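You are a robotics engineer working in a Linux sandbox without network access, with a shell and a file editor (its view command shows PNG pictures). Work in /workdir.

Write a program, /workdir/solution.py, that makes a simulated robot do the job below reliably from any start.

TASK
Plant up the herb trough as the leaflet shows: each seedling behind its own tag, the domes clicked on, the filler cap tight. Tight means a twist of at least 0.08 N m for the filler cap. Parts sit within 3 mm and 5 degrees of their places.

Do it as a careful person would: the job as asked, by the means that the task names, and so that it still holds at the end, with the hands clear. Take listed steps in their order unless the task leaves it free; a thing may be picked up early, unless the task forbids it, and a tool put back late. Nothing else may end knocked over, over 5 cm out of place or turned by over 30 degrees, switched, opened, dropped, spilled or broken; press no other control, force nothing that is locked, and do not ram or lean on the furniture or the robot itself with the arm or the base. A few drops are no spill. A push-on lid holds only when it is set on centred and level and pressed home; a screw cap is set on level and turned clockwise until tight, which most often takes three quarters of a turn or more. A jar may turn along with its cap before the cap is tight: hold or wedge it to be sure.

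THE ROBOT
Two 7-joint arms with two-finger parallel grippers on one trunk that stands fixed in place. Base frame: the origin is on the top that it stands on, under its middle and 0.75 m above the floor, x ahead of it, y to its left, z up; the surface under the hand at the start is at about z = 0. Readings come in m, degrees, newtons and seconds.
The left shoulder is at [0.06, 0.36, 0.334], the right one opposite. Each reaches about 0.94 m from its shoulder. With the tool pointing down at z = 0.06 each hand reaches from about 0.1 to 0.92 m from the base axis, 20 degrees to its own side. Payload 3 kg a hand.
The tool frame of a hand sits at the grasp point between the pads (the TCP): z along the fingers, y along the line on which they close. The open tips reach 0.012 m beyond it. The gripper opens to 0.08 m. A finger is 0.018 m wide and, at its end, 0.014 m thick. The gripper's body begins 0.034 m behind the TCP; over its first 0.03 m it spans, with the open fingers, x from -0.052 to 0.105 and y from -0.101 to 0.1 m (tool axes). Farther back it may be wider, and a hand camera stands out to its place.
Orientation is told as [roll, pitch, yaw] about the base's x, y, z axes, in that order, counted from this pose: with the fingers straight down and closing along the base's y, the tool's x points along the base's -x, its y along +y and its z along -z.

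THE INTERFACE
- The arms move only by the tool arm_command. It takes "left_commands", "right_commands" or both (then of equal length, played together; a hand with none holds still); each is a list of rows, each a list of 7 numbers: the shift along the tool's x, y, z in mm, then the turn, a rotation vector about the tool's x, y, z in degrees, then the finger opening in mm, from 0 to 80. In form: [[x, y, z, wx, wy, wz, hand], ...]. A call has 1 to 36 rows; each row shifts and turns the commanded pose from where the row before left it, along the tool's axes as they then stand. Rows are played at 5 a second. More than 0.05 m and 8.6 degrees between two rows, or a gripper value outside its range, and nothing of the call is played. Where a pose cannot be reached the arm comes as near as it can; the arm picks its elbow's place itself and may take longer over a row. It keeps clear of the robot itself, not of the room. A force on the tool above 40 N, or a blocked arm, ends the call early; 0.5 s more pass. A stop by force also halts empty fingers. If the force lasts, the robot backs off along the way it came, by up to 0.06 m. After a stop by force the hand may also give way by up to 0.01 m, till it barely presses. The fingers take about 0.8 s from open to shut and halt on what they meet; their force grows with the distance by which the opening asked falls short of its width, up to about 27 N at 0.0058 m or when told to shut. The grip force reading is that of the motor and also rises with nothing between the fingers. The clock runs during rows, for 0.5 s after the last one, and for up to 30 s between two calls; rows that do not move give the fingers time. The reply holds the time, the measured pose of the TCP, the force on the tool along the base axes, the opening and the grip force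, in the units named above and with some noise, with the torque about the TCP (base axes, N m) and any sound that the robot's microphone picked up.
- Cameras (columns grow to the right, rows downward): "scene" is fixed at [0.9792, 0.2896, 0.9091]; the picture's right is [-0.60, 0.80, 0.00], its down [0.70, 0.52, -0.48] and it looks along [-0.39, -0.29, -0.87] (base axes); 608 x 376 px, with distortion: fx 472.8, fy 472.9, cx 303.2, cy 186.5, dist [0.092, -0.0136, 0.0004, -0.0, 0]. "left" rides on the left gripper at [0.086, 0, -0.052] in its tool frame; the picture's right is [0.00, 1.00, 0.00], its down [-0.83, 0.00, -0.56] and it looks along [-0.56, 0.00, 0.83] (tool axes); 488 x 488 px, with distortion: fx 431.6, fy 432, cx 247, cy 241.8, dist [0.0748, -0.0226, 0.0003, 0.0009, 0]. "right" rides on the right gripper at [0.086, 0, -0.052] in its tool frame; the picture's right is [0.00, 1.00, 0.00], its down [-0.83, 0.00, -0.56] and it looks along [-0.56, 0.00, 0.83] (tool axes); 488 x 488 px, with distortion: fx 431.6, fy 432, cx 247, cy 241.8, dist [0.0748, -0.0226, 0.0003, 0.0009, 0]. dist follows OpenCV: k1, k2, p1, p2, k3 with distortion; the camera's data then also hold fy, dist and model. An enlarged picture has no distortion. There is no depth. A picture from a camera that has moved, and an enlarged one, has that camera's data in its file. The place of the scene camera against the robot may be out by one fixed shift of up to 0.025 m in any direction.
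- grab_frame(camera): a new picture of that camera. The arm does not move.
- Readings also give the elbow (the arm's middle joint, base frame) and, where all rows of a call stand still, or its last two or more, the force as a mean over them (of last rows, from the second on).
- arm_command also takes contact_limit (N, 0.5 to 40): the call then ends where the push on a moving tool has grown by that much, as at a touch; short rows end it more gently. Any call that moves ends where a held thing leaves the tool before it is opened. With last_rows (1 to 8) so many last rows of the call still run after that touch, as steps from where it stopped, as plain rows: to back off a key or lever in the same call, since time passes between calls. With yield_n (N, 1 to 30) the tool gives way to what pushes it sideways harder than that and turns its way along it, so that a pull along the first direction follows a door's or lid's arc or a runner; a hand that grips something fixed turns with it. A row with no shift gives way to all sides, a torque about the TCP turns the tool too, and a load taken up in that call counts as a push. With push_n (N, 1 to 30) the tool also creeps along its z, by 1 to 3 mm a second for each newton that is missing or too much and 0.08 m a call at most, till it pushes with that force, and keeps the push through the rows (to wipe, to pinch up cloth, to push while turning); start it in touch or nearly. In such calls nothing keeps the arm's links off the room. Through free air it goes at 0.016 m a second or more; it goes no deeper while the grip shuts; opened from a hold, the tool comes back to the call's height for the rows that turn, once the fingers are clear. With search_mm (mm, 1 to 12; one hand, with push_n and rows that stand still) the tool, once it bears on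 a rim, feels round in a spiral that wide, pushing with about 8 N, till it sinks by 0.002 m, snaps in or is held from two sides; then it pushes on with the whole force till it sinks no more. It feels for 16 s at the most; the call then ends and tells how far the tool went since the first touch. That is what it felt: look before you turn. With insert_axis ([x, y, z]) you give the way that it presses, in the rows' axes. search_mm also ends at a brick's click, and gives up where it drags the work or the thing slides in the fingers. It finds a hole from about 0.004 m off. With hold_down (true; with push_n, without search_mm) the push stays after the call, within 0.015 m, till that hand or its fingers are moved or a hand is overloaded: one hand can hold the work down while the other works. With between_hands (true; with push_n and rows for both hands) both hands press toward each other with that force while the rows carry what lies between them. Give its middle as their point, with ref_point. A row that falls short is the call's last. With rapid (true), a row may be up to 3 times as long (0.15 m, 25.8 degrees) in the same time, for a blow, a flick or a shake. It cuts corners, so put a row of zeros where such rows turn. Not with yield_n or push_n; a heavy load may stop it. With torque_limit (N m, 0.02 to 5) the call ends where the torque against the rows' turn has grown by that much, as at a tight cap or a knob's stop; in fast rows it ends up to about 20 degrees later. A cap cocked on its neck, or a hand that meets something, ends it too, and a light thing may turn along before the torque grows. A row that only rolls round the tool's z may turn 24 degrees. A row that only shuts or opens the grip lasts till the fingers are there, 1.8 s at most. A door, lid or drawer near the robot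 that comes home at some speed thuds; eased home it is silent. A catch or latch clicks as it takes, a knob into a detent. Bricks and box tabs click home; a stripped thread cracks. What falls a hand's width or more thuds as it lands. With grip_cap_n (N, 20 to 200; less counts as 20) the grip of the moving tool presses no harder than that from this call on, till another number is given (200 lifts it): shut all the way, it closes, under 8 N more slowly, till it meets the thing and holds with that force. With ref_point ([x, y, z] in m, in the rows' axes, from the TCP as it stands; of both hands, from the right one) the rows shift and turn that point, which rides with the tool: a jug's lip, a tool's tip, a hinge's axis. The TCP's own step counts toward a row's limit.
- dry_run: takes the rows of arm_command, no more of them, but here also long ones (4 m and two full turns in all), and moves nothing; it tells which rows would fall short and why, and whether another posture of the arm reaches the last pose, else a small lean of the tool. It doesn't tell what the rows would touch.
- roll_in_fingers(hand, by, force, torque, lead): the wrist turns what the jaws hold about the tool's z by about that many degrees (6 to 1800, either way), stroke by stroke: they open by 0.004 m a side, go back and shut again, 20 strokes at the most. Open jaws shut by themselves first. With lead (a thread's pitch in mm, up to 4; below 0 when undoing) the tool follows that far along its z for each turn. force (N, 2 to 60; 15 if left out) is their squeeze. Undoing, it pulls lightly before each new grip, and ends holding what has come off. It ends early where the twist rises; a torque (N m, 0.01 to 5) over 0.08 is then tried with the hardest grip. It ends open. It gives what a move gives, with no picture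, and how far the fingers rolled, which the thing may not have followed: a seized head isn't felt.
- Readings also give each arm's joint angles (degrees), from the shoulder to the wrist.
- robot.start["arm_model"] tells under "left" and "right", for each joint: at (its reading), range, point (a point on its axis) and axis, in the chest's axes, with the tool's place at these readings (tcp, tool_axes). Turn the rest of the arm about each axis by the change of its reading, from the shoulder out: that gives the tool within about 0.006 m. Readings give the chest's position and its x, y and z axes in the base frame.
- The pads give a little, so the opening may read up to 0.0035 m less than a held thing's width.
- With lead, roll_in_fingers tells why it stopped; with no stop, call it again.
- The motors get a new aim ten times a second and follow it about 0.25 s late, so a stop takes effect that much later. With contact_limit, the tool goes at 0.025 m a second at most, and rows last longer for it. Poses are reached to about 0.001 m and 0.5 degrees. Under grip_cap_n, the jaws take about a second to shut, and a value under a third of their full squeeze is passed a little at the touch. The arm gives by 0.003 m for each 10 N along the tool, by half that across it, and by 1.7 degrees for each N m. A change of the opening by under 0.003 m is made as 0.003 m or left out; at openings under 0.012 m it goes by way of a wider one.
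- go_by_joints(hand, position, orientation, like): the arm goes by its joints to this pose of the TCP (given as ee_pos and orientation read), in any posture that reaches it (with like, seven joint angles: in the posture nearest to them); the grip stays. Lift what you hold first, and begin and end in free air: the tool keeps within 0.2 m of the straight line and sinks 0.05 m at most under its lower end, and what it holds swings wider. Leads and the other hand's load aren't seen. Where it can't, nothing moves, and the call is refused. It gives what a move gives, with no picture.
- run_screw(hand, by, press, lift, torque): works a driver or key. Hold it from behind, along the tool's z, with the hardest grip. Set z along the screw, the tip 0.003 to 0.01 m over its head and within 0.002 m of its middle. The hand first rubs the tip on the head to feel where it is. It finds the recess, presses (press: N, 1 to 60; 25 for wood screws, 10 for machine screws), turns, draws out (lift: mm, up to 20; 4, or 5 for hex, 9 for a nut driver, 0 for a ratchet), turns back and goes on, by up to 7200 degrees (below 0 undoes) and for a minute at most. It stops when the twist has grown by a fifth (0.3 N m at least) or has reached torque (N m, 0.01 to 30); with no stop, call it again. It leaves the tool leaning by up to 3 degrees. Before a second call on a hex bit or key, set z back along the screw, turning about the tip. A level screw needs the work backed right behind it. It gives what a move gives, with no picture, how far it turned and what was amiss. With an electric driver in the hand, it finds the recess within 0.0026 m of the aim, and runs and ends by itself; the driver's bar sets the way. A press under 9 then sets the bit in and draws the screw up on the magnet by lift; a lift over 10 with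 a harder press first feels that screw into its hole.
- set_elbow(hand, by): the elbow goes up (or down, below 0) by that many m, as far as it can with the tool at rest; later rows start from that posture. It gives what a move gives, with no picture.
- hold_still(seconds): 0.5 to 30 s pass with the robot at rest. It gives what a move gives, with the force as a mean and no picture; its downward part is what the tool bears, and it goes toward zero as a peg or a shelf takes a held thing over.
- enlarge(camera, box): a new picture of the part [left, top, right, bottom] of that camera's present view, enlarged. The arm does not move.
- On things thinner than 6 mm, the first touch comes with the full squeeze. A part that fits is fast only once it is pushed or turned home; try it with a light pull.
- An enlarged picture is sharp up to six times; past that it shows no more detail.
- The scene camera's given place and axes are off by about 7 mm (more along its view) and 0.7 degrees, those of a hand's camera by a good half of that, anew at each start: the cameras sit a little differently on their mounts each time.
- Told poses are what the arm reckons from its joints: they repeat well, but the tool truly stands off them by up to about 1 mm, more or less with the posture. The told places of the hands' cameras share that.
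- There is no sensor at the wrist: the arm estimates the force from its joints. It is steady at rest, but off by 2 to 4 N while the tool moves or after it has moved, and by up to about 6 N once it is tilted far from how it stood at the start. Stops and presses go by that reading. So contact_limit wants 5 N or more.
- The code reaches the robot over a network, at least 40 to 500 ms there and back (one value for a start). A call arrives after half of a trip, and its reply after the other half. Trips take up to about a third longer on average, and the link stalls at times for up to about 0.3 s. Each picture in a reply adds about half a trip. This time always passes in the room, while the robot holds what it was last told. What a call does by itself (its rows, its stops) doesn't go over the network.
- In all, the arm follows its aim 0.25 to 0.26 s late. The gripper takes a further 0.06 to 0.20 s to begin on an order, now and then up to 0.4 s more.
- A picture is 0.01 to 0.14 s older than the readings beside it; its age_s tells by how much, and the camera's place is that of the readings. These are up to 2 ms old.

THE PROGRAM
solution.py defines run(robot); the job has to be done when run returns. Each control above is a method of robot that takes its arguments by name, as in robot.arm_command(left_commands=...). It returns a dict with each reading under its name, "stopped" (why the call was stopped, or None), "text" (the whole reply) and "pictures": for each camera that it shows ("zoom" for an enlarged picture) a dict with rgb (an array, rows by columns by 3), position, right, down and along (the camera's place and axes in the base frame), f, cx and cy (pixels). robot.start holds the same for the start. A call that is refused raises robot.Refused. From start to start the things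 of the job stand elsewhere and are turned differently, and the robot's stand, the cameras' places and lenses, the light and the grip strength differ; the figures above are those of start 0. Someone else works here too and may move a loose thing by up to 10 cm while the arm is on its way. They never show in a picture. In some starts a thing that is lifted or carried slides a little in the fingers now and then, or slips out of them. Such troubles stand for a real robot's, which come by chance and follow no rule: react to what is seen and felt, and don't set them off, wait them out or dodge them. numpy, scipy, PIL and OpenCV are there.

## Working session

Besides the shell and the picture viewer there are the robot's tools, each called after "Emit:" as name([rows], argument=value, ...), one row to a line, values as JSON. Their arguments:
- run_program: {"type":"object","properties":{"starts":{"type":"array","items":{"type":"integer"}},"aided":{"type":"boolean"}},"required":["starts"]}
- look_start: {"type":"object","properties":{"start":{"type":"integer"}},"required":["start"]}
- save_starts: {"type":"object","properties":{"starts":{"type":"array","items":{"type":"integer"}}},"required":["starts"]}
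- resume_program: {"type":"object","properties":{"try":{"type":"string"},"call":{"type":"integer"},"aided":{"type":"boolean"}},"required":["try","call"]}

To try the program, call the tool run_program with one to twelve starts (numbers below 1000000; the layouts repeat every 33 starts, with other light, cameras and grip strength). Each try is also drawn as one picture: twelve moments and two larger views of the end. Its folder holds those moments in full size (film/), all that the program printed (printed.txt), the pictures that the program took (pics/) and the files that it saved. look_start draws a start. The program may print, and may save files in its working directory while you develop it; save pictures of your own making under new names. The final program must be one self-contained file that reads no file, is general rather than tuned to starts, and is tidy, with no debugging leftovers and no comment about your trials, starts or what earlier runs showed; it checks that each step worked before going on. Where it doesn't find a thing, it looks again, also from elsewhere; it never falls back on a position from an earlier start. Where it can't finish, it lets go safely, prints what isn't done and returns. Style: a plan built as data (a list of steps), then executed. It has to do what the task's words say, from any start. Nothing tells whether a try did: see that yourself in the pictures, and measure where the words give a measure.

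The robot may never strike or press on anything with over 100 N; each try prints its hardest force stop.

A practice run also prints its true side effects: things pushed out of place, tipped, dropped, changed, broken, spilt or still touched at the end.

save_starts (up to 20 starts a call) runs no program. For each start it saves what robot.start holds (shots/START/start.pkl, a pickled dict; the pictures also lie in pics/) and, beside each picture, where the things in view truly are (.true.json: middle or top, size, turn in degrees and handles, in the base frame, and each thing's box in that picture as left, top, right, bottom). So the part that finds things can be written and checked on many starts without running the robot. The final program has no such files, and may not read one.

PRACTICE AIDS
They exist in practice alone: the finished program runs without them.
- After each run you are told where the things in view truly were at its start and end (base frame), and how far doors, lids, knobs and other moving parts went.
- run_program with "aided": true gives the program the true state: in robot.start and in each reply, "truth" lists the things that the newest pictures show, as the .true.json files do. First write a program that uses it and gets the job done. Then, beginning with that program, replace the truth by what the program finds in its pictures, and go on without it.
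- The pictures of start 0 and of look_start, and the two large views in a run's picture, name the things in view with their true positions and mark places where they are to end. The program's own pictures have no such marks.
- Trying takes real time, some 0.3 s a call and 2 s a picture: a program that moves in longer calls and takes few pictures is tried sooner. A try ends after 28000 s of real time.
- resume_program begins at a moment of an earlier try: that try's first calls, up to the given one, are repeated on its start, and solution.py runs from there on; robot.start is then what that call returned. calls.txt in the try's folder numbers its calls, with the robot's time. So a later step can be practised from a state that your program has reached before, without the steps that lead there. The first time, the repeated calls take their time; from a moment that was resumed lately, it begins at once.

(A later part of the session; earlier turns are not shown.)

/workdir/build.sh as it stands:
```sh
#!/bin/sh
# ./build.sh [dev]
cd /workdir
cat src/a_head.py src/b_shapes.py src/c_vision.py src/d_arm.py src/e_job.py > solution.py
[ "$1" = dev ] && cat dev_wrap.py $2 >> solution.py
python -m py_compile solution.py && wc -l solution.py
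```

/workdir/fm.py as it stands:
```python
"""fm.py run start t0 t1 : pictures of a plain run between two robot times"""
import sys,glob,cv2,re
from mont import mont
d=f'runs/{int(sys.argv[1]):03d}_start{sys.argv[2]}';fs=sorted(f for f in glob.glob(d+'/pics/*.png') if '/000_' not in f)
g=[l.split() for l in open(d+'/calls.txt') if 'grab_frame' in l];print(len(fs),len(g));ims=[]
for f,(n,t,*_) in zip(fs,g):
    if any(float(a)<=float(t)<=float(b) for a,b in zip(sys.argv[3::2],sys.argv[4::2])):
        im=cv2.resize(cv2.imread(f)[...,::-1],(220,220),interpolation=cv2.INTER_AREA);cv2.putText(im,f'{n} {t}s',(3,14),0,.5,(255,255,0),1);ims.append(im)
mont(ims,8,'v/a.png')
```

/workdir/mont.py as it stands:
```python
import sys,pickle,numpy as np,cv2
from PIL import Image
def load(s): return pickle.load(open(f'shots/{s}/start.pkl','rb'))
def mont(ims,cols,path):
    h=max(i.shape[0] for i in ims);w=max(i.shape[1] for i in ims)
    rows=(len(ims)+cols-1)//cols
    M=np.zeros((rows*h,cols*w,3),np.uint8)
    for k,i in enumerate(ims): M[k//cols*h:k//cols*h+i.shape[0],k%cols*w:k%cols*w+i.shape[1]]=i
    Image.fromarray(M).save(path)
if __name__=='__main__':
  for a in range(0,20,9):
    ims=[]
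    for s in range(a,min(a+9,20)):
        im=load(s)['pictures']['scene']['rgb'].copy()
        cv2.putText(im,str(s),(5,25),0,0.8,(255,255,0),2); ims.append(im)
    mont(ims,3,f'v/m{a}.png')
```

Emit:
run_program(starts=[228607,428005,34949,78273,108807,273099,109487,322777,153722,453090,519770])

```text
start 228607: the program ran to its end; ended at 945 s after 452 calls; force stops 0; side effects: none; picture: runs/073_start228607/film.png
truly, at the start (base frame, m): herb trough middle [0.525, 0.012, 0.031], turned 85.0 degrees; pot deck middle [0.464, -0.424, 0.025], turned -159.0 degrees; wick pot middle [0.631, -0.28, 0.032], turned 89.0 degrees; basil seedling middle [0.508, 0.329, 0.036], turned 86.0 degrees; basil tag middle [0.594, 0.409, 0.025], turned 86.0 degrees; wick pot middle [0.541, -0.279, 0.032], turned 89.0 degrees; chive seedling middle [0.514, 0.414, 0.038], turned 86.0 degrees; chive tag middle [0.582, 0.239, 0.025], turned 86.0 degrees; wick pot middle [0.656, -0.066, 0.027], turned 76.0 degrees; red kale seedling middle [0.502, 0.263, 0.035], turned -145.0 degrees; red kale tag middle [0.588, 0.324, 0.025], turned 86.0 degrees; filler cap middle [0.542, -0.21, 0.013], turned 89.0 degrees; clear dome middle [0.408, 0.251, 0.047], turned 86.0 degrees; clear dome middle [0.413, 0.336, 0.047], turned 86.0 degrees; clear dome middle [0.419, 0.421, 0.047], turned 86.0 degrees; parts tray middle [0.498, 0.33, 0.012], turned 86.0 degrees
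truly, at the end (base frame, m): herb trough middle [0.525, 0.012, 0.031], turned 85.0 degrees; pot deck middle [0.524, 0.012, 0.067], turned 85.0 degrees; wick pot middle [0.52, 0.062, 0.048], turned 7.0 degrees; basil seedling middle [0.508, -0.076, 0.079], turned 33.0 degrees; basil tag middle [0.555, -0.081, 0.07], turned 85.0 degrees; wick pot middle [0.514, -0.007, 0.048], turned 102.0 degrees; chive seedling middle [0.513, -0.007, 0.081], turned 153.0 degrees; chive tag middle [0.561, -0.012, 0.07], turned 85.0 degrees; wick pot middle [0.508, -0.077, 0.048], turned -15.0 degrees; red kale seedling middle [0.519, 0.062, 0.078], turned -53.0 degrees; red kale tag middle [0.566, 0.058, 0.07], turned 85.0 degrees; filler cap middle [0.525, 0.12, 0.069], turned -84.0 degrees; clear dome middle [0.508, -0.077, 0.105], turned -20.0 degrees; clear dome middle [0.514, -0.007, 0.105], turned -18.0 degrees; clear dome middle [0.52, 0.062, 0.105], turned -2.0 degrees; folded shorts middle [0.481, 0.713, 0.024], turned 94.0 degrees
pot: the pot is not where it was
pot: the pot has slipped out of the fingers
dome: stopped in row 4 (left hand): the held thing left the tool; the commanded pose is now the measured one
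All done.

start 428005: the program ran to its end; ended at 957 s after 465 calls; force stops 0; side effects: none; picture: runs/073_start428005/film.png
truly, at the start (base frame, m): herb trough middle [0.539, -0.024, 0.031], turned 86.0 degrees; pot deck middle [0.618, -0.435, 0.025], turned 179.0 degrees; wick pot middle [0.667, -0.125, 0.027], turned -63.0 degrees; basil seedling middle [0.527, 0.311, 0.036], turned 91.0 degrees; basil tag middle [0.605, 0.398, 0.025], turned 91.0 degrees; wick pot middle [0.561, -0.292, 0.032], turned 92.0 degrees; chive seedling middle [0.525, 0.396, 0.038], turned 91.0 degrees; chive tag middle [0.609, 0.228, 0.025], turned 91.0 degrees; wick pot middle [0.471, -0.295, 0.032], turned 92.0 degrees; red kale seedling middle [0.529, 0.226, 0.035], turned 91.0 degrees; red kale tag middle [0.607, 0.313, 0.025], turned 91.0 degrees; filler cap middle [0.558, -0.223, 0.013], turned 92.0 degrees; clear dome middle [0.416, 0.224, 0.034], turned 64.0 degrees; clear dome middle [0.432, 0.309, 0.047], turned 91.0 degrees; clear dome middle [0.418, 0.384, 0.034], turned -115.0 degrees; parts tray middle [0.517, 0.311, 0.012], turned 91.0 degrees
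truly, at the end (base frame, m): herb trough middle [0.539, -0.024, 0.031], turned 86.0 degrees; pot deck middle [0.539, -0.025, 0.067], turned 86.0 degrees; wick pot middle [0.525, -0.114, 0.048], turned -28.0 degrees; basil seedling middle [0.525, -0.114, 0.079], turned 78.0 degrees; basil tag middle [0.572, -0.118, 0.07], turned 87.0 degrees; wick pot middle [0.529, -0.044, 0.048], turned 111.0 degrees; chive seedling middle [0.529, -0.043, 0.081], turned 139.0 degrees; chive tag middle [0.576, -0.047, 0.07], turned 86.0 degrees; wick pot middle [0.534, 0.025, 0.048], turned 145.0 degrees; red kale seedling middle [0.534, 0.025, 0.078], turned 75.0 degrees; red kale tag middle [0.58, 0.022, 0.07], turned 86.0 degrees; filler cap middle [0.538, 0.083, 0.069], turned -80.0 degrees; clear dome middle [0.529, -0.044, 0.105], turned -154.0 degrees; clear dome middle [0.525, -0.114, 0.105], turned 89.0 degrees; clear dome middle [0.534, 0.025, 0.105], turned -125.0 degrees; orange walking shorts middle [0.249, 0.654, 0.028], its own corners (two of the hem, then the upper outer ends) [[0.211, 0.676, 0.001], [0.221, 0.582, 0.001], [0.207, 0.569, 0.044], [0.183, 0.695, 0.011]], the middle of its top edge [0.241, 0.57, 0.051], 22% lying open
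All done.

start 34949: the program ran to its end; ended at 905 s after 433 calls; force stops 0; side effects: none; picture: runs/073_start34949/film.png
truly, at the start (base frame, m): herb trough middle [0.494, -0.006, 0.031], turned 97.0 degrees; pot deck middle [0.473, -0.361, 0.024], turned -83.0 degrees; wick pot middle [0.68, -0.277, 0.032], turned -96.0 degrees; basil seedling middle [0.498, 0.3, 0.036], turned 93.0 degrees; basil tag middle [0.574, 0.388, 0.025], turned 93.0 degrees; wick pot middle [0.567, -0.268, 0.032], turned 97.0 degrees; chive seedling middle [0.494, 0.384, 0.038], turned 93.0 degrees; chive tag middle [0.582, 0.218, 0.025], turned 93.0 degrees; wick pot middle [0.372, -0.133, 0.027], turned -108.0 degrees; red kale seedling middle [0.502, 0.215, 0.035], turned 93.0 degrees; red kale tag middle [0.578, 0.303, 0.025], turned 93.0 degrees; filler cap middle [0.558, -0.199, 0.013], turned 97.0 degrees; clear dome middle [0.407, 0.21, 0.047], turned 93.0 degrees; clear dome middle [0.403, 0.295, 0.047], turned 93.0 degrees; clear dome middle [0.4, 0.38, 0.047], turned 93.0 degrees; parts tray middle [0.488, 0.299, 0.012], turned 93.0 degrees
truly, at the end (base frame, m): herb trough middle [0.495, -0.006, 0.031], turned 97.0 degrees; pot deck middle [0.494, -0.005, 0.067], turned 97.0 degrees; wick pot middle [0.481, 0.044, 0.048], turned -73.0 degrees; basil seedling middle [0.496, -0.095, 0.079], turned 36.0 degrees; basil tag middle [0.542, -0.09, 0.07], turned 97.0 degrees; wick pot middle [0.488, -0.025, 0.048], turned 102.0 degrees; chive seedling middle [0.487, -0.025, 0.081], turned 87.0 degrees; chive tag middle [0.535, -0.021, 0.07], turned 97.0 degrees; wick pot middle [0.496, -0.095, 0.048], turned -76.0 degrees; red kale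 seedling middle [0.481, 0.045, 0.078], turned 160.0 degrees; red kale tag middle [0.527, 0.049, 0.07], turned 97.0 degrees; filler cap middle [0.474, 0.101, 0.069], turned -75.0 degrees; clear dome middle [0.496, -0.095, 0.105], turned -12.0 degrees; clear dome middle [0.488, -0.025, 0.105], turned 14.0 degrees; clear dome middle [0.481, 0.044, 0.105], turned 0.0 degrees; folded shorts middle [0.435, 0.703, 0.024], turned 98.0 degrees
chive seedling: the chive seedling is not where it was
All done.

start 78273: the program ran to its end; ended at 906 s after 432 calls; force stops 0; side effects: none; picture: runs/073_start78273/film.png
truly, at the start (base frame, m): herb trough middle [0.469, 0.014, 0.031], turned 91.0 degrees; pot deck middle [0.592, -0.394, 0.025], turned -177.0 degrees; wick pot middle [0.663, -0.235, 0.032], turned -167.0 degrees; basil seedling middle [0.503, 0.349, 0.036], turned 101.0 degrees; basil tag middle [0.565, 0.448, 0.025], turned 101.0 degrees; wick pot middle [0.546, -0.264, 0.032], turned 93.0 degrees; chive seedling middle [0.486, 0.432, 0.038], turned 101.0 degrees; chive tag middle [0.598, 0.281, 0.025], turned 101.0 degrees; wick pot middle [0.31, -0.337, 0.027], turned -95.0 degrees; red kale seedling middle [0.512, 0.279, 0.035], turned 61.0 degrees; red kale tag middle [0.581, 0.364, 0.025], turned 101.0 degrees; filler cap middle [0.542, -0.195, 0.013], turned 93.0 degrees; clear dome middle [0.426, 0.247, 0.047], turned 101.0 degrees; clear dome middle [0.41, 0.331, 0.047], turned 101.0 degrees; clear dome middle [0.393, 0.414, 0.047], turned 101.0 degrees; parts tray middle [0.493, 0.347, 0.012], turned 101.0 degrees
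truly, at the end (base frame, m): herb trough middle [0.469, 0.012, 0.031], turned 91.0 degrees; pot deck middle [0.468, 0.013, 0.067], turned 91.0 degrees; wick pot middle [0.46, -0.007, 0.048], turned -164.0 degrees; basil seedling middle [0.461, -0.076, 0.079], turned 26.0 degrees; basil tag middle [0.508, -0.077, 0.07], turned 90.0 degrees; wick pot middle [0.461, -0.076, 0.048], turned 104.0 degrees; chive seedling middle [0.46, -0.006, 0.081], turned 145.0 degrees; chive tag middle [0.507, -0.006, 0.07], turned 90.0 degrees; wick pot middle [0.46, 0.064, 0.048], turned -14.0 degrees; red kale seedling middle [0.461, 0.064, 0.078], turned 135.0 degrees; red kale tag middle [0.506, 0.063, 0.07], turned 89.0 degrees; filler cap middle [0.459, 0.121, 0.069], turned -121.0 degrees; clear dome middle [0.461, -0.076, 0.105], turned 28.0 degrees; clear dome middle [0.46, -0.007, 0.105], turned 16.0 degrees; clear dome middle [0.46, 0.064, 0.105], turned 12.0 degrees; folded shorts middle [0.465, 0.723, 0.024], turned 95.0 degrees
deck: the deck did not go down into its seat
pot: the pot is not where it was
All done.

start 108807: the program ran to its end; ended at 852 s after 394 calls; force stops 0; side effects: none; picture: runs/073_start108807/film.png
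truly, at the start (base frame, m): herb trough middle [0.51, -0.076, 0.031], turned 84.0 degrees; pot deck middle [0.559, -0.531, 0.023], turned 174.0 degrees; wick pot middle [0.672, -0.204, 0.027], turned 4.0 degrees; basil seedling middle [0.597, 0.227, 0.036], turned 81.0 degrees; basil tag middle [0.689, 0.299, 0.025], turned 81.0 degrees; wick pot middle [0.519, -0.362, 0.032], turned 86.0 degrees; chive seedling middle [0.61, 0.311, 0.038], turned 81.0 degrees; chive tag middle [0.664, 0.131, 0.025], turned 81.0 degrees; wick pot middle [0.407, -0.324, 0.032], turned -120.0 degrees; red kale seedling middle [0.567, 0.133, 0.035], turned 48.0 degrees; red kale tag middle [0.676, 0.215, 0.025], turned 81.0 degrees; filler cap middle [0.523, -0.293, 0.013], turned 86.0 degrees; clear dome middle [0.491, 0.157, 0.047], turned 81.0 degrees; clear dome middle [0.503, 0.241, 0.047], turned 81.0 degrees; clear dome middle [0.516, 0.325, 0.047], turned 81.0 degrees; parts tray middle [0.587, 0.229, 0.012], turned 81.0 degrees
truly, at the end (base frame, m): herb trough middle [0.509, -0.075, 0.031], turned 84.0 degrees; pot deck middle [0.51, -0.076, 0.067], turned 84.0 degrees; wick pot middle [0.492, -0.164, 0.048], turned -77.0 degrees; basil seedling middle [0.492, -0.163, 0.079], turned 0.0 degrees; basil tag middle [0.538, -0.17, 0.07], turned 83.0 degrees; wick pot middle [0.507, -0.025, 0.048], turned 99.0 degrees; chive seedling middle [0.5, -0.095, 0.081], turned 145.0 degrees; chive tag middle [0.545, -0.1, 0.07], turned 83.0 degrees; wick pot middle [0.5, -0.095, 0.048], turned -51.0 degrees; red kale seedling middle [0.506, -0.024, 0.078], turned 146.0 degrees; red kale tag middle [0.553, -0.031, 0.07], turned 83.0 degrees; filler cap middle [0.513, 0.032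, 0.069], turned -77.0 degrees; clear dome middle [0.492, -0.164, 0.105], turned 45.0 degrees; clear dome middle [0.5, -0.095, 0.105], turned 66.0 degrees; clear dome middle [0.507, -0.025, 0.105], turned 78.0 degrees; orange walking shorts middle [0.336, 0.619, 0.028], its own corners (two of the hem, then the upper outer ends) [[0.302, 0.646, 0.001], [0.3, 0.552, 0.001], [0.285, 0.54, 0.044], [0.276, 0.668, 0.011]], the middle of its top edge [0.319, 0.538, 0.051], 22% lying open
All done.

start 273099: the program ran to its end; ended at 782 s after 391 calls; force stops 0; side effects: none; picture: runs/073_start273099/film.png
truly, at the start (base frame, m): herb trough middle [0.513, -0.056, 0.031], turned 90.0 degrees; pot deck middle [0.468, -0.448, 0.025], turned 7.0 degrees; wick pot middle [0.671, -0.445, 0.032], turned -52.0 degrees; basil seedling middle [0.564, 0.257, 0.036], turned 88.0 degrees; basil tag middle [0.648, 0.339, 0.025], turned 88.0 degrees; wick pot middle [0.545, -0.343, 0.032], turned 93.0 degrees; chive seedling middle [0.568, 0.342, 0.038], turned 88.0 degrees; chive tag middle [0.641, 0.169, 0.025], turned 88.0 degrees; wick pot middle [0.445, -0.29, 0.032], turned -59.0 degrees; red kale seedling middle [0.559, 0.158, 0.035], turned 0.0 degrees; red kale tag middle [0.644, 0.254, 0.025], turned 88.0 degrees; filler cap middle [0.535, -0.269, 0.013], turned -92.0 degrees; clear dome middle [0.466, 0.176, 0.047], turned 88.0 degrees; clear dome middle [0.469, 0.261, 0.047], turned 88.0 degrees; clear dome middle [0.473, 0.346, 0.047], turned 88.0 degrees; parts tray middle [0.554, 0.257, 0.012], turned 88.0 degrees
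truly, at the end (base frame, m): herb trough middle [0.513, -0.056, 0.031], turned 90.0 degrees; pot deck middle [0.513, -0.057, 0.067], turned 89.0 degrees; wick pot middle [0.505, -0.007, 0.048], turned -35.0 degrees; basil seedling middle [0.503, -0.146, 0.079], turned 5.0 degrees; basil tag middle [0.55, -0.148, 0.07], turned 90.0 degrees; wick pot middle [0.504, -0.077, 0.048], turned 107.0 degrees; chive seedling middle [0.504, -0.077, 0.081], turned 136.0 degrees; chive tag middle [0.55, -0.078, 0.07], turned 89.0 degrees; wick pot middle [0.503, -0.147, 0.048], turned 5.0 degrees; red kale seedling middle [0.504, -0.006, 0.078], turned -26.0 degrees; red kale tag middle [0.551, -0.008, 0.07], turned 90.0 degrees; filler cap middle [0.506, 0.051, 0.069], turned 117.0 degrees; clear dome middle [0.503, -0.147, 0.105], turned 29.0 degrees; clear dome middle [0.504, -0.077, 0.105], turned 7.0 degrees; clear dome middle [0.505, -0.007, 0.105], turned -11.0 degrees; orange walking shorts middle [0.276, 0.617, 0.028], its own corners (two of the hem, then the upper outer ends) [[0.239, 0.64, 0.001], [0.247, 0.546, 0.001], [0.233, 0.533, 0.044], [0.211, 0.659, 0.011]], the middle of its top edge [0.267, 0.533, 0.051], 22% lying open
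All done.

start 109487: the program ran to its end; ended at 908 s after 467 calls; force stops 0; side effects: none; picture: runs/073_start109487/film.png
truly, at the start (base frame, m): herb trough middle [0.525, -0.067, 0.031], turned 88.0 degrees; pot deck middle [0.5, -0.483, 0.025], turned 21.0 degrees; wick pot middle [0.636, -0.346, 0.032], turned 93.0 degrees; basil seedling middle [0.562, 0.261, 0.036], turned 81.0 degrees; basil tag middle [0.655, 0.332, 0.025], turned 81.0 degrees; wick pot middle [0.546, -0.35, 0.032], turned 93.0 degrees; chive seedling middle [0.56, 0.338, 0.038], turned -21.0 degrees; chive tag middle [0.627, 0.164, 0.025], turned 81.0 degrees; wick pot middle [0.438, -0.299, 0.032], turned 58.0 degrees; red kale seedling middle [0.548, 0.177, 0.035], turned 81.0 degrees; red kale tag middle [0.641, 0.248, 0.025], turned 81.0 degrees; filler cap middle [0.526, -0.271, 0.013], turned -57.0 degrees; clear dome middle [0.455, 0.193, 0.047], turned 81.0 degrees; clear dome middle [0.468, 0.277, 0.047], turned 81.0 degrees; clear dome middle [0.482, 0.361, 0.047], turned 81.0 degrees; folded shorts middle [0.543, 0.648, 0.024], turned 91.0 degrees
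truly, at the end (base frame, m): herb trough middle [0.525, -0.067, 0.031], turned 88.0 degrees; pot deck middle [0.525, -0.067, 0.067], turned 89.0 degrees; wick pot middle [0.518, -0.016, 0.048], turned 106.0 degrees; basil seedling middle [0.514, -0.156, 0.079], turned 92.0 degrees; basil tag middle [0.561, -0.158, 0.07], turned 89.0 degrees; wick pot middle [0.516, -0.086, 0.048], turned 114.0 degrees; chive seedling middle [0.516, -0.085, 0.081], turned 59.0 degrees; chive tag middle [0.563, -0.088, 0.07], turned 89.0 degrees; wick pot middle [0.514, -0.156, 0.048], turned 100.0 degrees; red kale seedling middle [0.518, -0.015, 0.078], turned 166.0 degrees; red kale tag middle [0.565, -0.018, 0.07], turned 89.0 degrees; filler cap middle [0.52, 0.041, 0.069], turned 129.0 degrees; clear dome middle [0.514, -0.156, 0.105], turned 68.0 degrees; clear dome middle [0.516, -0.086, 0.105], turned 71.0 degrees; clear dome middle [0.518, -0.016, 0.105], turned -7.0 degrees; orange walking shorts middle [0.269, 0.609, 0.028], its own corners (two of the hem, then the upper outer ends) [[0.231, 0.632, 0.001], [0.24, 0.538, 0.001], [0.226, 0.525, 0.044], [0.203, 0.652, 0.011]], the middle of its top edge [0.26, 0.526, 0.051], 22% lying open
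filler cap: the filler cap is not where it was
filler cap: the filler cap did not go down into its seat
filler cap: the filler cap did not go down into its seat
filler cap: the filler cap did not go down into its seat
filler cap: the filler cap did not go down into its seat
filler cap: the filler cap did not go down into its seat
filler cap: the filler cap did not go down into its seat
All done.

start 322777: the program ran to its end; ended at 935 s after 454 calls; force stops 0; side effects: none; picture: runs/073_start322777/film.png
truly, at the start (base frame, m): herb trough middle [0.514, -0.045, 0.031], turned 88.0 degrees; pot deck middle [0.514, -0.406, 0.025], turned 178.0 degrees; wick pot middle [0.667, -0.04, 0.027], turned -71.0 degrees; basil seedling middle [0.531, 0.282, 0.036], turned 88.0 degrees; basil tag middle [0.614, 0.365, 0.025], turned 88.0 degrees; wick pot middle [0.517, -0.3, 0.032], turned 88.0 degrees; chive seedling middle [0.534, 0.367, 0.038], turned 88.0 degrees; chive tag middle [0.609, 0.195, 0.025], turned 88.0 degrees; wick pot middle [0.402, -0.295, 0.032], turned -42.0 degrees; red kale seedling middle [0.529, 0.197, 0.035], turned 88.0 degrees; red kale tag middle [0.611, 0.28, 0.025], turned 88.0 degrees; filler cap middle [0.519, -0.231, 0.013], turned 88.0 degrees; clear dome middle [0.43, 0.18, 0.034], turned -78.0 degrees; clear dome middle [0.436, 0.285, 0.047], turned 88.0 degrees; clear dome middle [0.439, 0.37, 0.047], turned 88.0 degrees; folded shorts middle [0.548, 0.679, 0.024], turned 89.0 degrees
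truly, at the end (base frame, m): herb trough middle [0.514, -0.045, 0.031], turned 88.0 degrees; pot deck middle [0.514, -0.046, 0.067], turned 88.0 degrees; wick pot middle [0.502, -0.135, 0.048], turned -49.0 degrees; basil seedling middle [0.501, -0.136, 0.079], turned 33.0 degrees; basil tag middle [0.549, -0.138, 0.07], turned 88.0 degrees; wick pot middle [0.505, -0.065, 0.048], turned 118.0 degrees; chive seedling middle [0.506, -0.065, 0.081], turned 138.0 degrees; chive tag middle [0.551, -0.067, 0.07], turned 88.0 degrees; wick pot middle [0.508, 0.004, 0.048], turned 39.0 degrees; red kale seedling middle [0.508, 0.004, 0.078], turned 94.0 degrees; red kale tag middle [0.554, 0.002, 0.07], turned 88.0 degrees; filler cap middle [0.51, 0.063, 0.069], turned -77.0 degrees; clear dome middle [0.508, 0.004, 0.105], turned -123.0 degrees; clear dome middle [0.502, -0.135, 0.105], turned -37.0 degrees; clear dome middle [0.505, -0.065, 0.105], turned -8.0 degrees; orange walking shorts middle [0.272, 0.651, 0.028], its own corners (two of the hem, then the upper outer ends) [[0.236, 0.676, 0.001], [0.241, 0.581, 0.001], [0.227, 0.569, 0.044], [0.209, 0.696, 0.011]], the middle of its top edge [0.261, 0.568, 0.051], 22% lying open
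All done.

start 153722: the program ran to its end; ended at 818 s after 395 calls; force stops 0; side effects: none; picture: runs/073_start153722/film.png
truly, at the start (base frame, m): herb trough middle [0.544, -0.035, 0.031], turned 80.0 degrees; pot deck middle [0.442, -0.47, 0.023], turned -162.0 degrees; wick pot middle [0.627, -0.305, 0.032], turned -111.0 degrees; basil seedling middle [0.566, 0.293, 0.036], turned 93.0 degrees; basil tag middle [0.642, 0.381, 0.025], turned 93.0 degrees; wick pot middle [0.532, -0.309, 0.032], turned 82.0 degrees; chive seedling middle [0.562, 0.378, 0.038], turned 93.0 degrees; chive tag middle [0.649, 0.211, 0.025], turned 93.0 degrees; wick pot middle [0.443, -0.296, 0.032], turned 82.0 degrees; red kale seedling middle [0.569, 0.208, 0.035], turned 93.0 degrees; red kale tag middle [0.646, 0.296, 0.025], turned 93.0 degrees; clear dome middle [0.475, 0.204, 0.047], turned 93.0 degrees; clear dome middle [0.471, 0.289, 0.047], turned 93.0 degrees; clear dome middle [0.467, 0.373, 0.047], turned 93.0 degrees; parts tray middle [0.556, 0.292, 0.012], turned 93.0 degrees; orange walking shorts middle [0.29, 0.642, 0.028], its own corners (two of the hem, then the upper outer ends) [[0.254, 0.667, 0.001], [0.258, 0.573, 0.001], [0.244, 0.56, 0.044], [0.227, 0.688, 0.011]], the middle of its top edge [0.278, 0.56, 0.051], 22% lying open
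truly, at the end (base frame, m): herb trough middle [0.544, -0.035, 0.031], turned 80.0 degrees; pot deck middle [0.545, -0.036, 0.067], turned 80.0 degrees; wick pot middle [0.544, 0.015, 0.048], turned -46.0 degrees; basil seedling middle [0.522, -0.122, 0.079], turned 51.0 degrees; basil tag middle [0.567, -0.131, 0.07], turned 81.0 degrees; wick pot middle [0.522, -0.122, 0.048], turned 102.0 degrees; chive seedling middle [0.533, -0.054, 0.081], turned 146.0 degrees; chive tag middle [0.579, -0.062, 0.07], turned 81.0 degrees; wick pot middle [0.533, -0.054, 0.048], turned 131.0 degrees; red kale seedling middle [0.544, 0.016, 0.078], turned 163.0 degrees; red kale tag middle [0.591, 0.007, 0.07], turned 81.0 degrees; filler cap middle [0.555, 0.072, 0.069], turned -89.0 degrees; clear dome middle [0.522, -0.122, 0.105], turned 125.0 degrees; clear dome middle [0.533, -0.054, 0.105], turned 92.0 degrees; clear dome middle [0.544, 0.015, 0.105], turned 3.0 degrees; orange walking shorts middle [0.29, 0.642, 0.028], its own corners (two of the hem, then the upper outer ends) [[0.254, 0.667, 0.001], [0.258, 0.573, 0.001], [0.244, 0.56, 0.044], [0.227, 0.688, 0.011]], the middle of its top edge [0.278, 0.56, 0.051], 22% lying open
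All done.

start 453090: the program ran to its end; ended at 977 s after 448 calls; force stops 0; side effects: none; picture: runs/073_start453090/film.png
truly, at the start (base frame, m): herb trough middle [0.539, -0.067, 0.031], turned 71.0 degrees; pot deck middle [0.489, -0.516, 0.023], turned -174.0 degrees; wick pot middle [0.653, -0.286, 0.032], turned -9.0 degrees; basil seedling middle [0.562, 0.247, 0.036], turned 86.0 degrees; basil tag middle [0.648, 0.326, 0.025], turned 86.0 degrees; wick pot middle [0.522, -0.346, 0.032], turned 83.0 degrees; chive seedling middle [0.568, 0.332, 0.038], turned 86.0 degrees; chive tag middle [0.636, 0.156, 0.025], turned 86.0 degrees; wick pot middle [0.356, -0.349, 0.027], turned 21.0 degrees; red kale seedling middle [0.556, 0.162, 0.035], turned 86.0 degrees; red kale tag middle [0.642, 0.241, 0.025], turned 86.0 degrees; filler cap middle [0.53, -0.277, 0.013], turned 83.0 degrees; clear dome middle [0.44, 0.157, 0.034], turned 160.0 degrees; clear dome middle [0.467, 0.254, 0.047], turned 86.0 degrees; clear dome middle [0.474, 0.339, 0.047], turned 86.0 degrees; folded shorts middle [0.586, 0.643, 0.024], turned 87.0 degrees
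truly, at the end (base frame, m): herb trough middle [0.539, -0.067, 0.031], turned 71.0 degrees; pot deck middle [0.538, -0.066, 0.067], turned 71.0 degrees; wick pot middle [0.501, -0.148, 0.048], turned -25.0 degrees; basil seedling middle [0.5, -0.148, 0.079], turned 63.0 degrees; basil tag middle [0.545, -0.163, 0.07], turned 71.0 degrees; wick pot middle [0.523, -0.082, 0.048], turned 149.0 degrees; chive seedling middle [0.523, -0.082, 0.081], turned 153.0 degrees; chive tag middle [0.568, -0.098, 0.07], turned 71.0 degrees; wick pot middle [0.546, -0.016, 0.048], turned -43.0 degrees; red kale seedling middle [0.546, -0.016, 0.078], turned 31.0 degrees; red kale tag middle [0.591, -0.031, 0.07], turned 71.0 degrees; filler cap middle [0.566, 0.039, 0.069], turned -72.0 degrees; clear dome middle [0.546, -0.016, 0.105], turned 164.0 degrees; clear dome middle [0.501, -0.148, 0.105], turned 28.0 degrees; clear dome middle [0.523, -0.082, 0.105], turned 10.0 degrees; orange walking shorts middle [0.31, 0.623, 0.028], its own corners (two of the hem, then the upper outer ends) [[0.274, 0.648, 0.001], [0.276, 0.554, 0.001], [0.261, 0.542, 0.044], [0.247, 0.669, 0.011]], the middle of its top edge [0.295, 0.541, 0.051], 22% lying open
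dome: the dome is not where it was
All done.

start 519770: the program ran to its end; ended at 864 s after 436 calls; force stops 0; side effects: none; picture: runs/073_start519770/film.png
truly, at the start (base frame, m): herb trough middle [0.542, -0.095, 0.031], turned 104.0 degrees; pot deck middle [0.585, -0.526, 0.024], turned 9.0 degrees; wick pot middle [0.685, -0.226, 0.027], turned -44.0 degrees; basil seedling middle [0.553, 0.246, 0.036], turned 86.0 degrees; basil tag middle [0.638, 0.325, 0.025], turned 86.0 degrees; wick pot middle [0.569, -0.377, 0.032], turned 94.0 degrees; chive seedling middle [0.565, 0.348, 0.038], turned -177.0 degrees; chive tag middle [0.627, 0.156, 0.025], turned 86.0 degrees; wick pot middle [0.383, -0.36, 0.027], turned 100.0 degrees; red kale seedling middle [0.547, 0.161, 0.035], turned 86.0 degrees; red kale tag middle [0.632, 0.241, 0.025], turned 86.0 degrees; filler cap middle [0.564, -0.308, 0.013], turned 94.0 degrees; clear dome middle [0.452, 0.167, 0.047], turned 86.0 degrees; clear dome middle [0.458, 0.252, 0.047], turned 86.0 degrees; clear dome middle [0.463, 0.336, 0.047], turned 86.0 degrees; parts tray middle [0.543, 0.246, 0.012], turned 86.0 degrees
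truly, at the end (base frame, m): herb trough middle [0.542, -0.095, 0.031], turned 104.0 degrees; pot deck middle [0.542, -0.095, 0.067], turned 104.0 degrees; wick pot middle [0.555, -0.184, 0.048], turned -11.0 degrees; basil seedling middle [0.554, -0.185, 0.079], turned 111.0 degrees; basil tag middle [0.6, -0.174, 0.07], turned 103.0 degrees; wick pot middle [0.538, -0.116, 0.048], turned 119.0 degrees; chive seedling middle [0.538, -0.116, 0.081], turned -102.0 degrees; chive tag middle [0.584, -0.106, 0.07], turned 104.0 degrees; wick pot middle [0.522, -0.048, 0.048], turned 177.0 degrees; red kale seedling middle [0.522, -0.047, 0.078], turned -145.0 degrees; red kale tag middle [0.567, -0.038, 0.07], turned 104.0 degrees; filler cap middle [0.509, 0.008, 0.069], turned -56.0 degrees; clear dome middle [0.555, -0.184, 0.105], turned 172.0 degrees; clear dome middle [0.538, -0.116, 0.105], turned 125.0 degrees; clear dome middle [0.522, -0.048, 0.105], turned 84.0 degrees; folded shorts middle [0.525, 0.617, 0.024], turned 92.0 degrees
dome: stopped in row 8 (left hand): the held thing left the tool; the commanded pose is now the measured one
All done.
```

```bash
cd /workdir && cp solution.py final_071.py && awk '$1>=60 && $1<=175' runs/073_start109487/calls.txt | awk '{printf "%s:%s:%s ", $1,$2,substr($4,1,4)}'; echo; python fm.py 73 109487 170 330; cat dev_wrap.py
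```

```text
60:163.4:dry_ 61:168.7:arm_ 62:168.8:grab 63:170.2:arm_ 64:174.6:arm_ 65:174.7:grab 66:177.7:arm_ 67:177.8:grab 68:181.2:arm_ 69:181.3:grab 70:182.4:dry_ 71:182.5:dry_ 72:188.8:arm_ 73:188.9:grab 74:191.5:arm_ 75:191.6:grab 76:192.8:arm_ 77:194.4:arm_ 78:195.8:arm_ 79:197.6:arm_ 80:198.8:arm_ 81:198.9:grab 82:204.5:arm_ 83:204.6:grab 84:206.1:arm_ 85:206.2:grab 86:207.6:arm_ 87:207.7:grab 88:209.0:arm_ 89:209.1:grab 90:211.4:arm_ 91:212.4:arm_ 92:213.9:arm_ 93:214.0:grab 94:215.4:arm_ 95:215.6:grab 96:217.0:arm_ 97:218.1:arm_ 98:219.5:arm_ 99:219.6:grab 100:221.1:arm_ 101:221.2:grab 102:223.2:arm_ 103:224.2:arm_ 104:225.7:arm_ 105:225.8:grab 106:227.3:arm_ 107:227.4:grab 108:229.1:arm_ 109:230.5:arm_ 110:230.6:grab 111:236.0:arm_ 112:236.1:grab 113:237.5:arm_ 114:237.6:grab 115:238.8:arm_ 116:241.7:arm_ 117:243.1:arm_ 118:244.6:arm_ 119:249.8:arm_ 120:249.9:grab 121:253.4:arm_ 122:253.4:grab 123:254.7:dry_ 124:254.8:dry_ 125:261.0:arm_ 126:261.1:grab 127:263.7:arm_ 128:263.8:grab 129:265.7:arm_ 130:267.1:arm_ 131:268.9:arm_ 132:270.1:arm_ 133:270.2:grab 134:275.7:arm_ 135:275.8:grab 136:277.3:arm_ 137:277.4:grab 138:278.8:arm_ 139:278.8:grab 140:282.0:arm_ 141:283.0:arm_ 142:284.4:arm_ 143:284.6:grab 144:286.1:arm_ 145:286.2:grab 146:287.5:arm_ 147:287.6:grab 148:290.3:arm_ 149:291.3:arm_ 150:292.7:arm_ 151:292.8:grab 152:294.4:arm_ 153:294.4:grab 154:298.3:arm_ 155:337.6:roll 156:338.9:arm_ 157:340.3:arm_ 158:340.4:grab 159:345.7:arm_ 160:345.8:grab 161:348.1:dry_ 162:348.2:dry_ 163:350.8:arm_ 164:350.9:grab 165:353.4:arm_ 166:353.5:grab 167:355.8:arm_ 168:357.4:arm_ 169:359.2:arm_ 170:360.4:arm_ 171:360.5:grab 172:364.4:arm_ 173:364.5:grab 174:366.1:arm_ 175:366.2:grab 
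143 143


# ---- development wrapper
import pickle, time, traceback, builtins
np.set_printoptions(precision=1, suppress=True, linewidth=200)
_f = open('log.txt', 'w'); _D = dict(n=0, quiet=0, truth={}, t0=time.time(), t=0); _P = open('log.pkl', 'wb')
def _log(*a): _f.write(' '.join(map(str, a)) + '\n'); _f.flush()
def print(*a): _log('PRINT', *a); builtins.print(_D['n'], *a)
def _ps(p): return f'{p[:3,3]} y{yaw_of(p):.1f} l{lean_and_yaw(p)[0][:2]}'
class _Robot:
    def __init__(s, r): s.r = r; s.start = r.start; s.Refused = r.Refused
    def __getattr__(s, name):
        def call(**k):
            _D['n'] += 1
            try: r = getattr(s.r, name)(**k)
            except Exception as e: _log('   ', _D['n'], name, 'REFUSED', e); raise
            side = k.get('hand') or k.get('camera') or ('left' if 'left_commands' in k else 'right')
            if name == 'dry_run': _log('   ', _D['n'], 'dry', r['text']); return r
            _D['t'] = r.get('time', _D['t'])
            if r.get('pictures'): _D['truth'] = r.get('truth') or []; _D['pic'] = _D['n']
            if name == 'arm_command' or name not in ('grab_frame', 'enlarge'):
                ex = [l for l in r['text'].split('\n') if not l.startswith(('left_', 'right_', 'time', 'chest')) and l.strip() and 'truth' not in l and 'joints allow' not in l]
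                _log('   ', _D['n'], name[:4], side[0], len(k.get(side + '_commands', '')), {a: b for a, b in k.items() if 'commands' not in a} or '', np.array(r[side + '_ee_pos']) * 1000, np.array(r[side + '_orientation']), 'F', np.array(r[side + '_contact_force']), 'w%.1f g%.1f j%.0f' % (r[side + '_grip_width'] * 1000, r[side + '_grip_force'], r[side + '_joint angles'][2]), ' | '.join(ex)[:300], *([r[side + '_elbow'], r[side + '_joint angles']] if 'forearm' in r['text'] or 'blocked' in r['text'] else []))
            return r
        return call
_look = Arm.look
def _look2(arm, *a, **k):
    v = _look(arm, *a, **k); v.n = _D['n']
    pic = dict(v.picture); pic['rgb'] = cv2.imencode('.png', pic['rgb'])[1]
    pickle.dump(dict(what='pic', n=v.n, side=arm.side, pic=pic, pose=arm.pose, width=arm.width, trim=arm.trim, truth=_D['truth'], things=[(t.kind.name, _sn(t.shape), t.pose, t.state) for t in _D['job'].scene.things]), _P); _P.flush()
    if arm.load: _log('  held', v.n, _tr(arm.load.shape, arm.load.pose))
    return v
Arm.look = _look2
def _sn(shape):
    for k in KINDS.values():
        if shape is k.shape: return k.name
        if shape is k.standing: return k.name + '+'
    return 'rack' if shape is RACK else 'pinched' if shape is PINCHED else 'knob'
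def _tr(shape, pose):
    shape = {PINCHED: SEEDLING, KNOB: DOME}.get(shape, shape)
    word = _sn(shape).strip('+').split()[-1].replace('pot', 'wick')
    c = carry(pose, KINDS[_sn(shape).strip('+')].shape.middle) if _sn(shape) not in ('?', 'rack') else pose[:3, 3]
    q = [t for t in _D['truth'] if word in t['name'] and 'leaflet' not in t['name']]
    if not q: return ''
    t = min(q, key=lambda t: norm(c - np.array(t['centre']) * 1000))
    return f"ERR {c - np.array(t['centre']) * 1000} ty{t['yaw']:.0f} tt{t['tilt']}"
_fit = fit
def fit(view, shape, guess, prior, others=(), reach=0.0, more_views=()):
    s = _fit(view, shape, guess, prior, others, reach, more_views)
    if not _D['quiet']:
        _log('  fit', getattr(view, 'n', 0), _sn(shape), '%.2f %.2f n%d' % (s.score, s.outline.seen, len(s.outline.points)), _ps(s.pose), 'd', (s.pose - guess)[:3, 3], _tr(shape, s.pose))
        pickle.dump(dict(what='fit', n=getattr(view, 'n', 0), shape=_sn(shape), guess=guess, prior=prior, reach=reach, others=[(_sn(o.shape), o.pose) for o in others], pose=s.pose, score=s.score, ctx=_D.get('ctx')), _P)
    return s
def _wrap(cls, name, quiet=False, after=None):
    f = getattr(cls, name)
    def g(self, *a, **k):
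        _log('>', name, *[x.part + str(x.seat) if isinstance(x, Step) else x.kind.name if isinstance(x, Thing) else x.side if isinstance(x, Arm) else f'{x.arm.side} {x.thing.kind.name} at{x.hold.at[2]} lean{180 - tilt_of(x.grasp):.0f}' for x in a if isinstance(x, (Step, Thing, Arm, Grip))], 't%.0f r%.0f' % (_D['t'], time.time() - _D['t0']))
        _D['quiet'] += quiet; old = _D.get('ctx'); _D['ctx'] = name
        try: r = f(self, *a, **k)
        finally: _D['quiet'] -= quiet; _D['ctx'] = old
        if after: after(self, r)
        return r
    setattr(cls, name, g)
def _scene(sc, r):
    last = _D.setdefault('last', {})
    for t in sc.things:
        o = last.get(t)
        if (o is None) != (t.pose is None) or (o is not None and t.state == 'loose' and norm(o - t.pose) > 12): _log('  scene', t.kind.name, None if t.pose is None else _ps(t.pose))
        last[t] = t.pose
    if sc.missing(): _log('  missing', [t.kind.name for t in sc.missing()])
_wrap(Scene, 'take_in', True, _scene)
_wrap(Job, 'calibrate', after=lambda j, r: _log('  trims', [None if a.trim is None else (a.trim[:3, 3], turn_of(a.trim).round(2).tolist()) for a in j.arms]))
for _n in ('fit_part', 'choose', 'pick', 'make_room', 'put_back', 'hand_over', 'set_down', 'set_in', 'check_seated', 'recover', 'sight_load', 'inspect', 'coax'):
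    if hasattr(Job, _n): _wrap(Job, _n)
_init = Job.__init__
def _init2(self, r): _D['job'] = self; _init(self, r)
Job.__init__ = _init2
_play = Arm.play
def _play2(arm, poses, **k):
    _play(arm, poses, **k)
    if 0: _log('  off', (arm.pose - poses[-1])[:3, 3], turn_of(arm.pose @ inv(poses[-1])))
Arm.play = _play2
import io
def _statics():
    d = {'k' + n: k for n, k in KINDS.items()}
    d.update({'s' + n: k.shape for n, k in KINDS.items()}); d.update({'t' + n: k.standing for n, k in KINDS.items() if k.standing}); d['rack'] = RACK
    return d
class _Pk(pickle.Pickler):
    def persistent_id(s, o):
        if isinstance(o, (Kind, Shape)): return next(n for n, v in _statics().items() if v is o)
class _Up(pickle.Unpickler):
    def persistent_load(s, n): return _statics()[n]
_carry_out = Job.carry_out
def _save(job, step, name=None):
    i = [k for k, s in enumerate(PLAN) if s is step][0]
    st = dict(job.robot.start); st['pictures'] = {k: {a: b for a, b in p.items() if a != 'rgb'} for k, p in st['pictures'].items()}
    with open(f'state{name or i}.pkl', 'wb') as f:
        _Pk(f).dump(dict(i=i, n=_D['n'], drops=dict(_D.get('drops', {})), start=st, things=[vars(t) for t in job.scene.things], scene={k: list(v.values()) if k == 'sites' else v for k, v in vars(job.scene).items() if k not in ('things', 'trough', 'deck', 'leaflet')}, arms={s: {k: v for k, v in vars(a).items() if k not in ('robot', 'hold')} for s, a in enumerate(job.arms)}))
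    return i
_fit_part = Job.fit_part
def _fit_part2(job, step): _save(job, step, f"c{_D['n']}"); _log('SAVE', f"c{_D['n']}"); return _fit_part(job, step)
Job.fit_part = _fit_part2
def _carry2(job, step):
    i = _save(job, step)
    _log('STEP', i, step.part, 'call', _D['n'], 't%.0f r%.0f' % (_D['t'], time.time() - _D['t0']))
    if i > _D.get('stop', 99): raise SystemError('dev stop')
    return _carry_out(job, step)
Job.carry_out = _carry2
_run = run
def _resume(robot, blob):
    s = _Up(io.BytesIO(blob)).load(); robot.start = s['start']; _D['n'] = s['n']; _D['drops'] = s.get('drops', {}) if 'redrop' not in _D else _D['redrop']
    job = Job(robot)
    while len(job.scene.things) < len(s['things']): job.scene.things.append(Thing(None, None))
    for t, v in zip(job.scene.things, s['things']): vars(t).update(v)
    vars(job.scene).update(s['scene']); job.scene.sites = dict(zip(job.scene.things, job.scene.sites))
    for k, v in s['arms'].items(): vars(job.arms[k]).update(v)
    if 'bareness' not in s['scene']: job.scene.take_in(*[job.view_from_above(shift(*p), 500) for p in LOOKOUTS[0][2]])
    if 'hook' in _D: return _D['hook'](job)
    print([st.part for st in itertools.dropwhile(job.carry_out, PLAN[s['i']:])]); job.withdraw()
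def run(robot):
    try: _resume(_Robot(robot), _D['blob']) if 'blob' in _D else _run(_Robot(robot))
    except Exception: _log(traceback.format_exc()); builtins.print('CRASH', traceback.format_exc().splitlines()[-1][:150])
```

View /workdir/v/a.png

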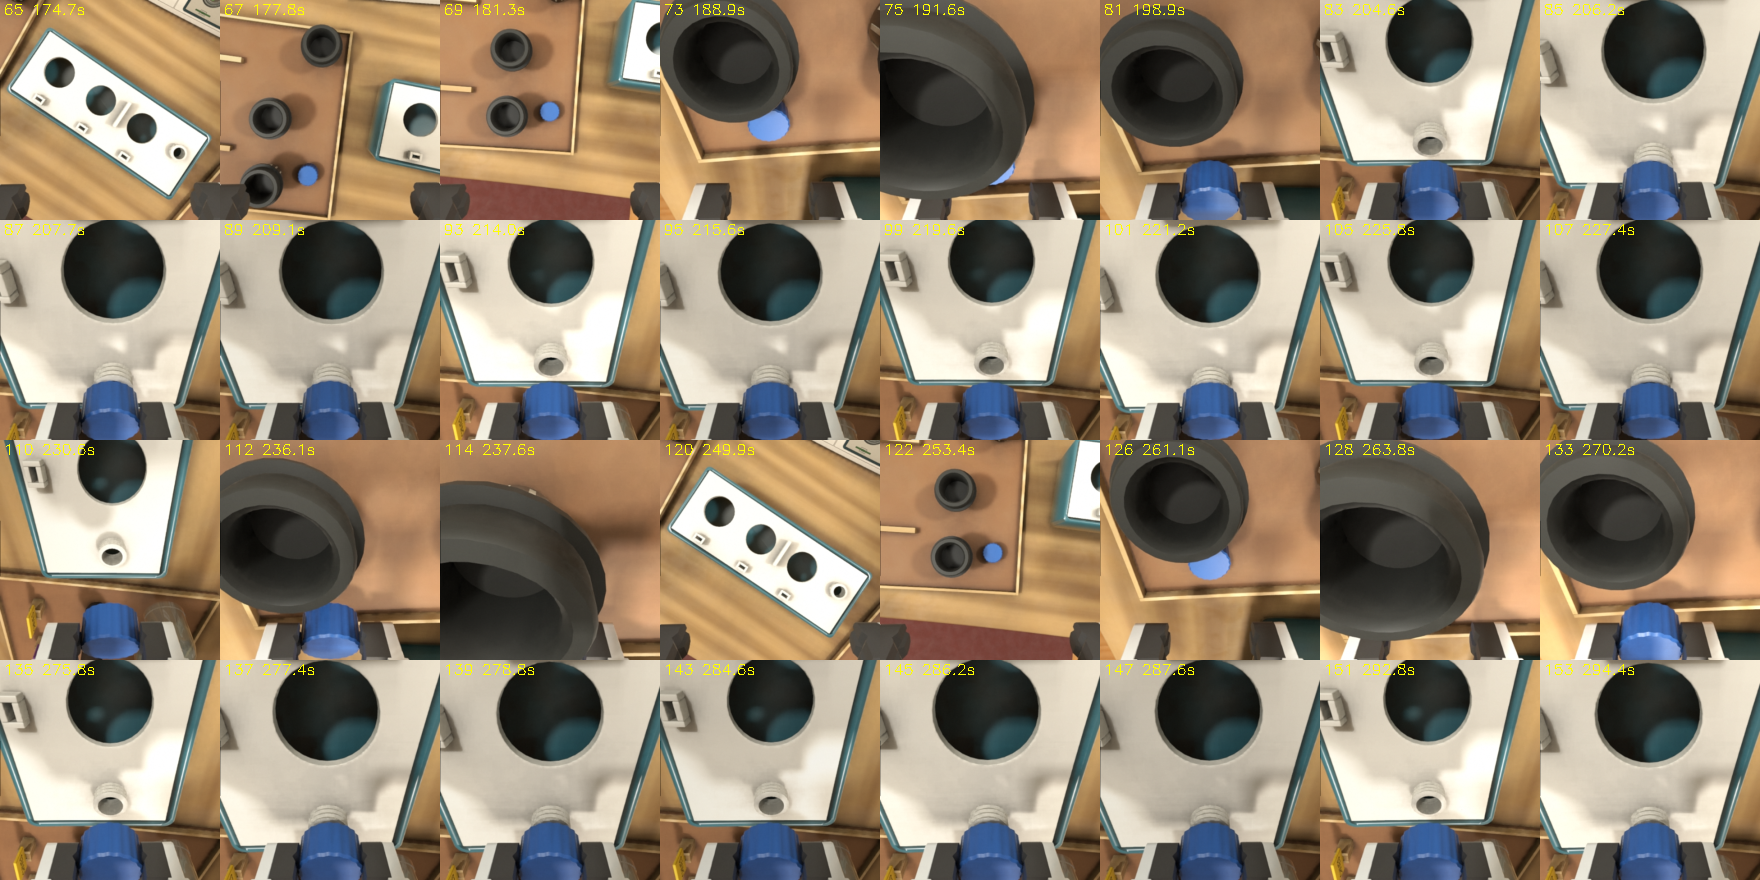

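```bash
cd /workdir && cat x_stop.py; cat > x_s1.py <<'E'
_run1 = run
def run(robot):
    if abs(robot.start['truth'][0]['centre'][0] - 0.525) < 0.002: _D['stop'] = 1
    _run1(robot)
E
./build.sh dev x_s1.py; cat l3.py
```

```text
_D['stop']=4
2107 solution.py
"""l3.py run start:a-b ... compact log"""
import re,sys
for a in sys.argv[2:]:
    s,r=a.split(':');lo,hi=map(int,r.split('-'));n=0;out=[];best={}
    for l in open(f'runs/{int(sys.argv[1]):03d}_start{s}/log.txt'):
        m=re.match(r'    (\d+) |  (?:fit|held) (\d+)',l)
        if m: n=int(m[1] or m[2])
        if not lo<=n<=hi or l.startswith(('  held','> take','> sight','> choose','> fit_p')) or 'every row' in l: continue
        l=re.sub(r' +',' ',l.strip()).replace('[ ','[').replace(' ]',']')
        l=re.sub(r'stopped in row (\d+) \(\w+ hand\): the force on the tool changed by as much as was asked',r'TOUCH\1',l)
        l=re.sub(r'; the commanded pose.*|stops so far: \d+| g[\d.]+| ty-?\d+| n\d+| t\d+ r\d+|\(.*, .*\)','',l).replace("{'contact_limit': ",'{').replace('arm_ ','').replace('. ',' ').replace('.]',']')
        if l.startswith('fit'):
            m=re.match(r'fit (\d+ \D+) ([\d.]+)',l);k=m[1]
            if k in best:
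                if float(m[2])>=best[k][0]: out[best[k][1]]=l;best[k][0]=float(m[2])
                continue
            best[k]=[float(m[2]),len(out)]
        out.append(l)
    print('==',a);print('\n'.join(x[:170] for x in out))
```

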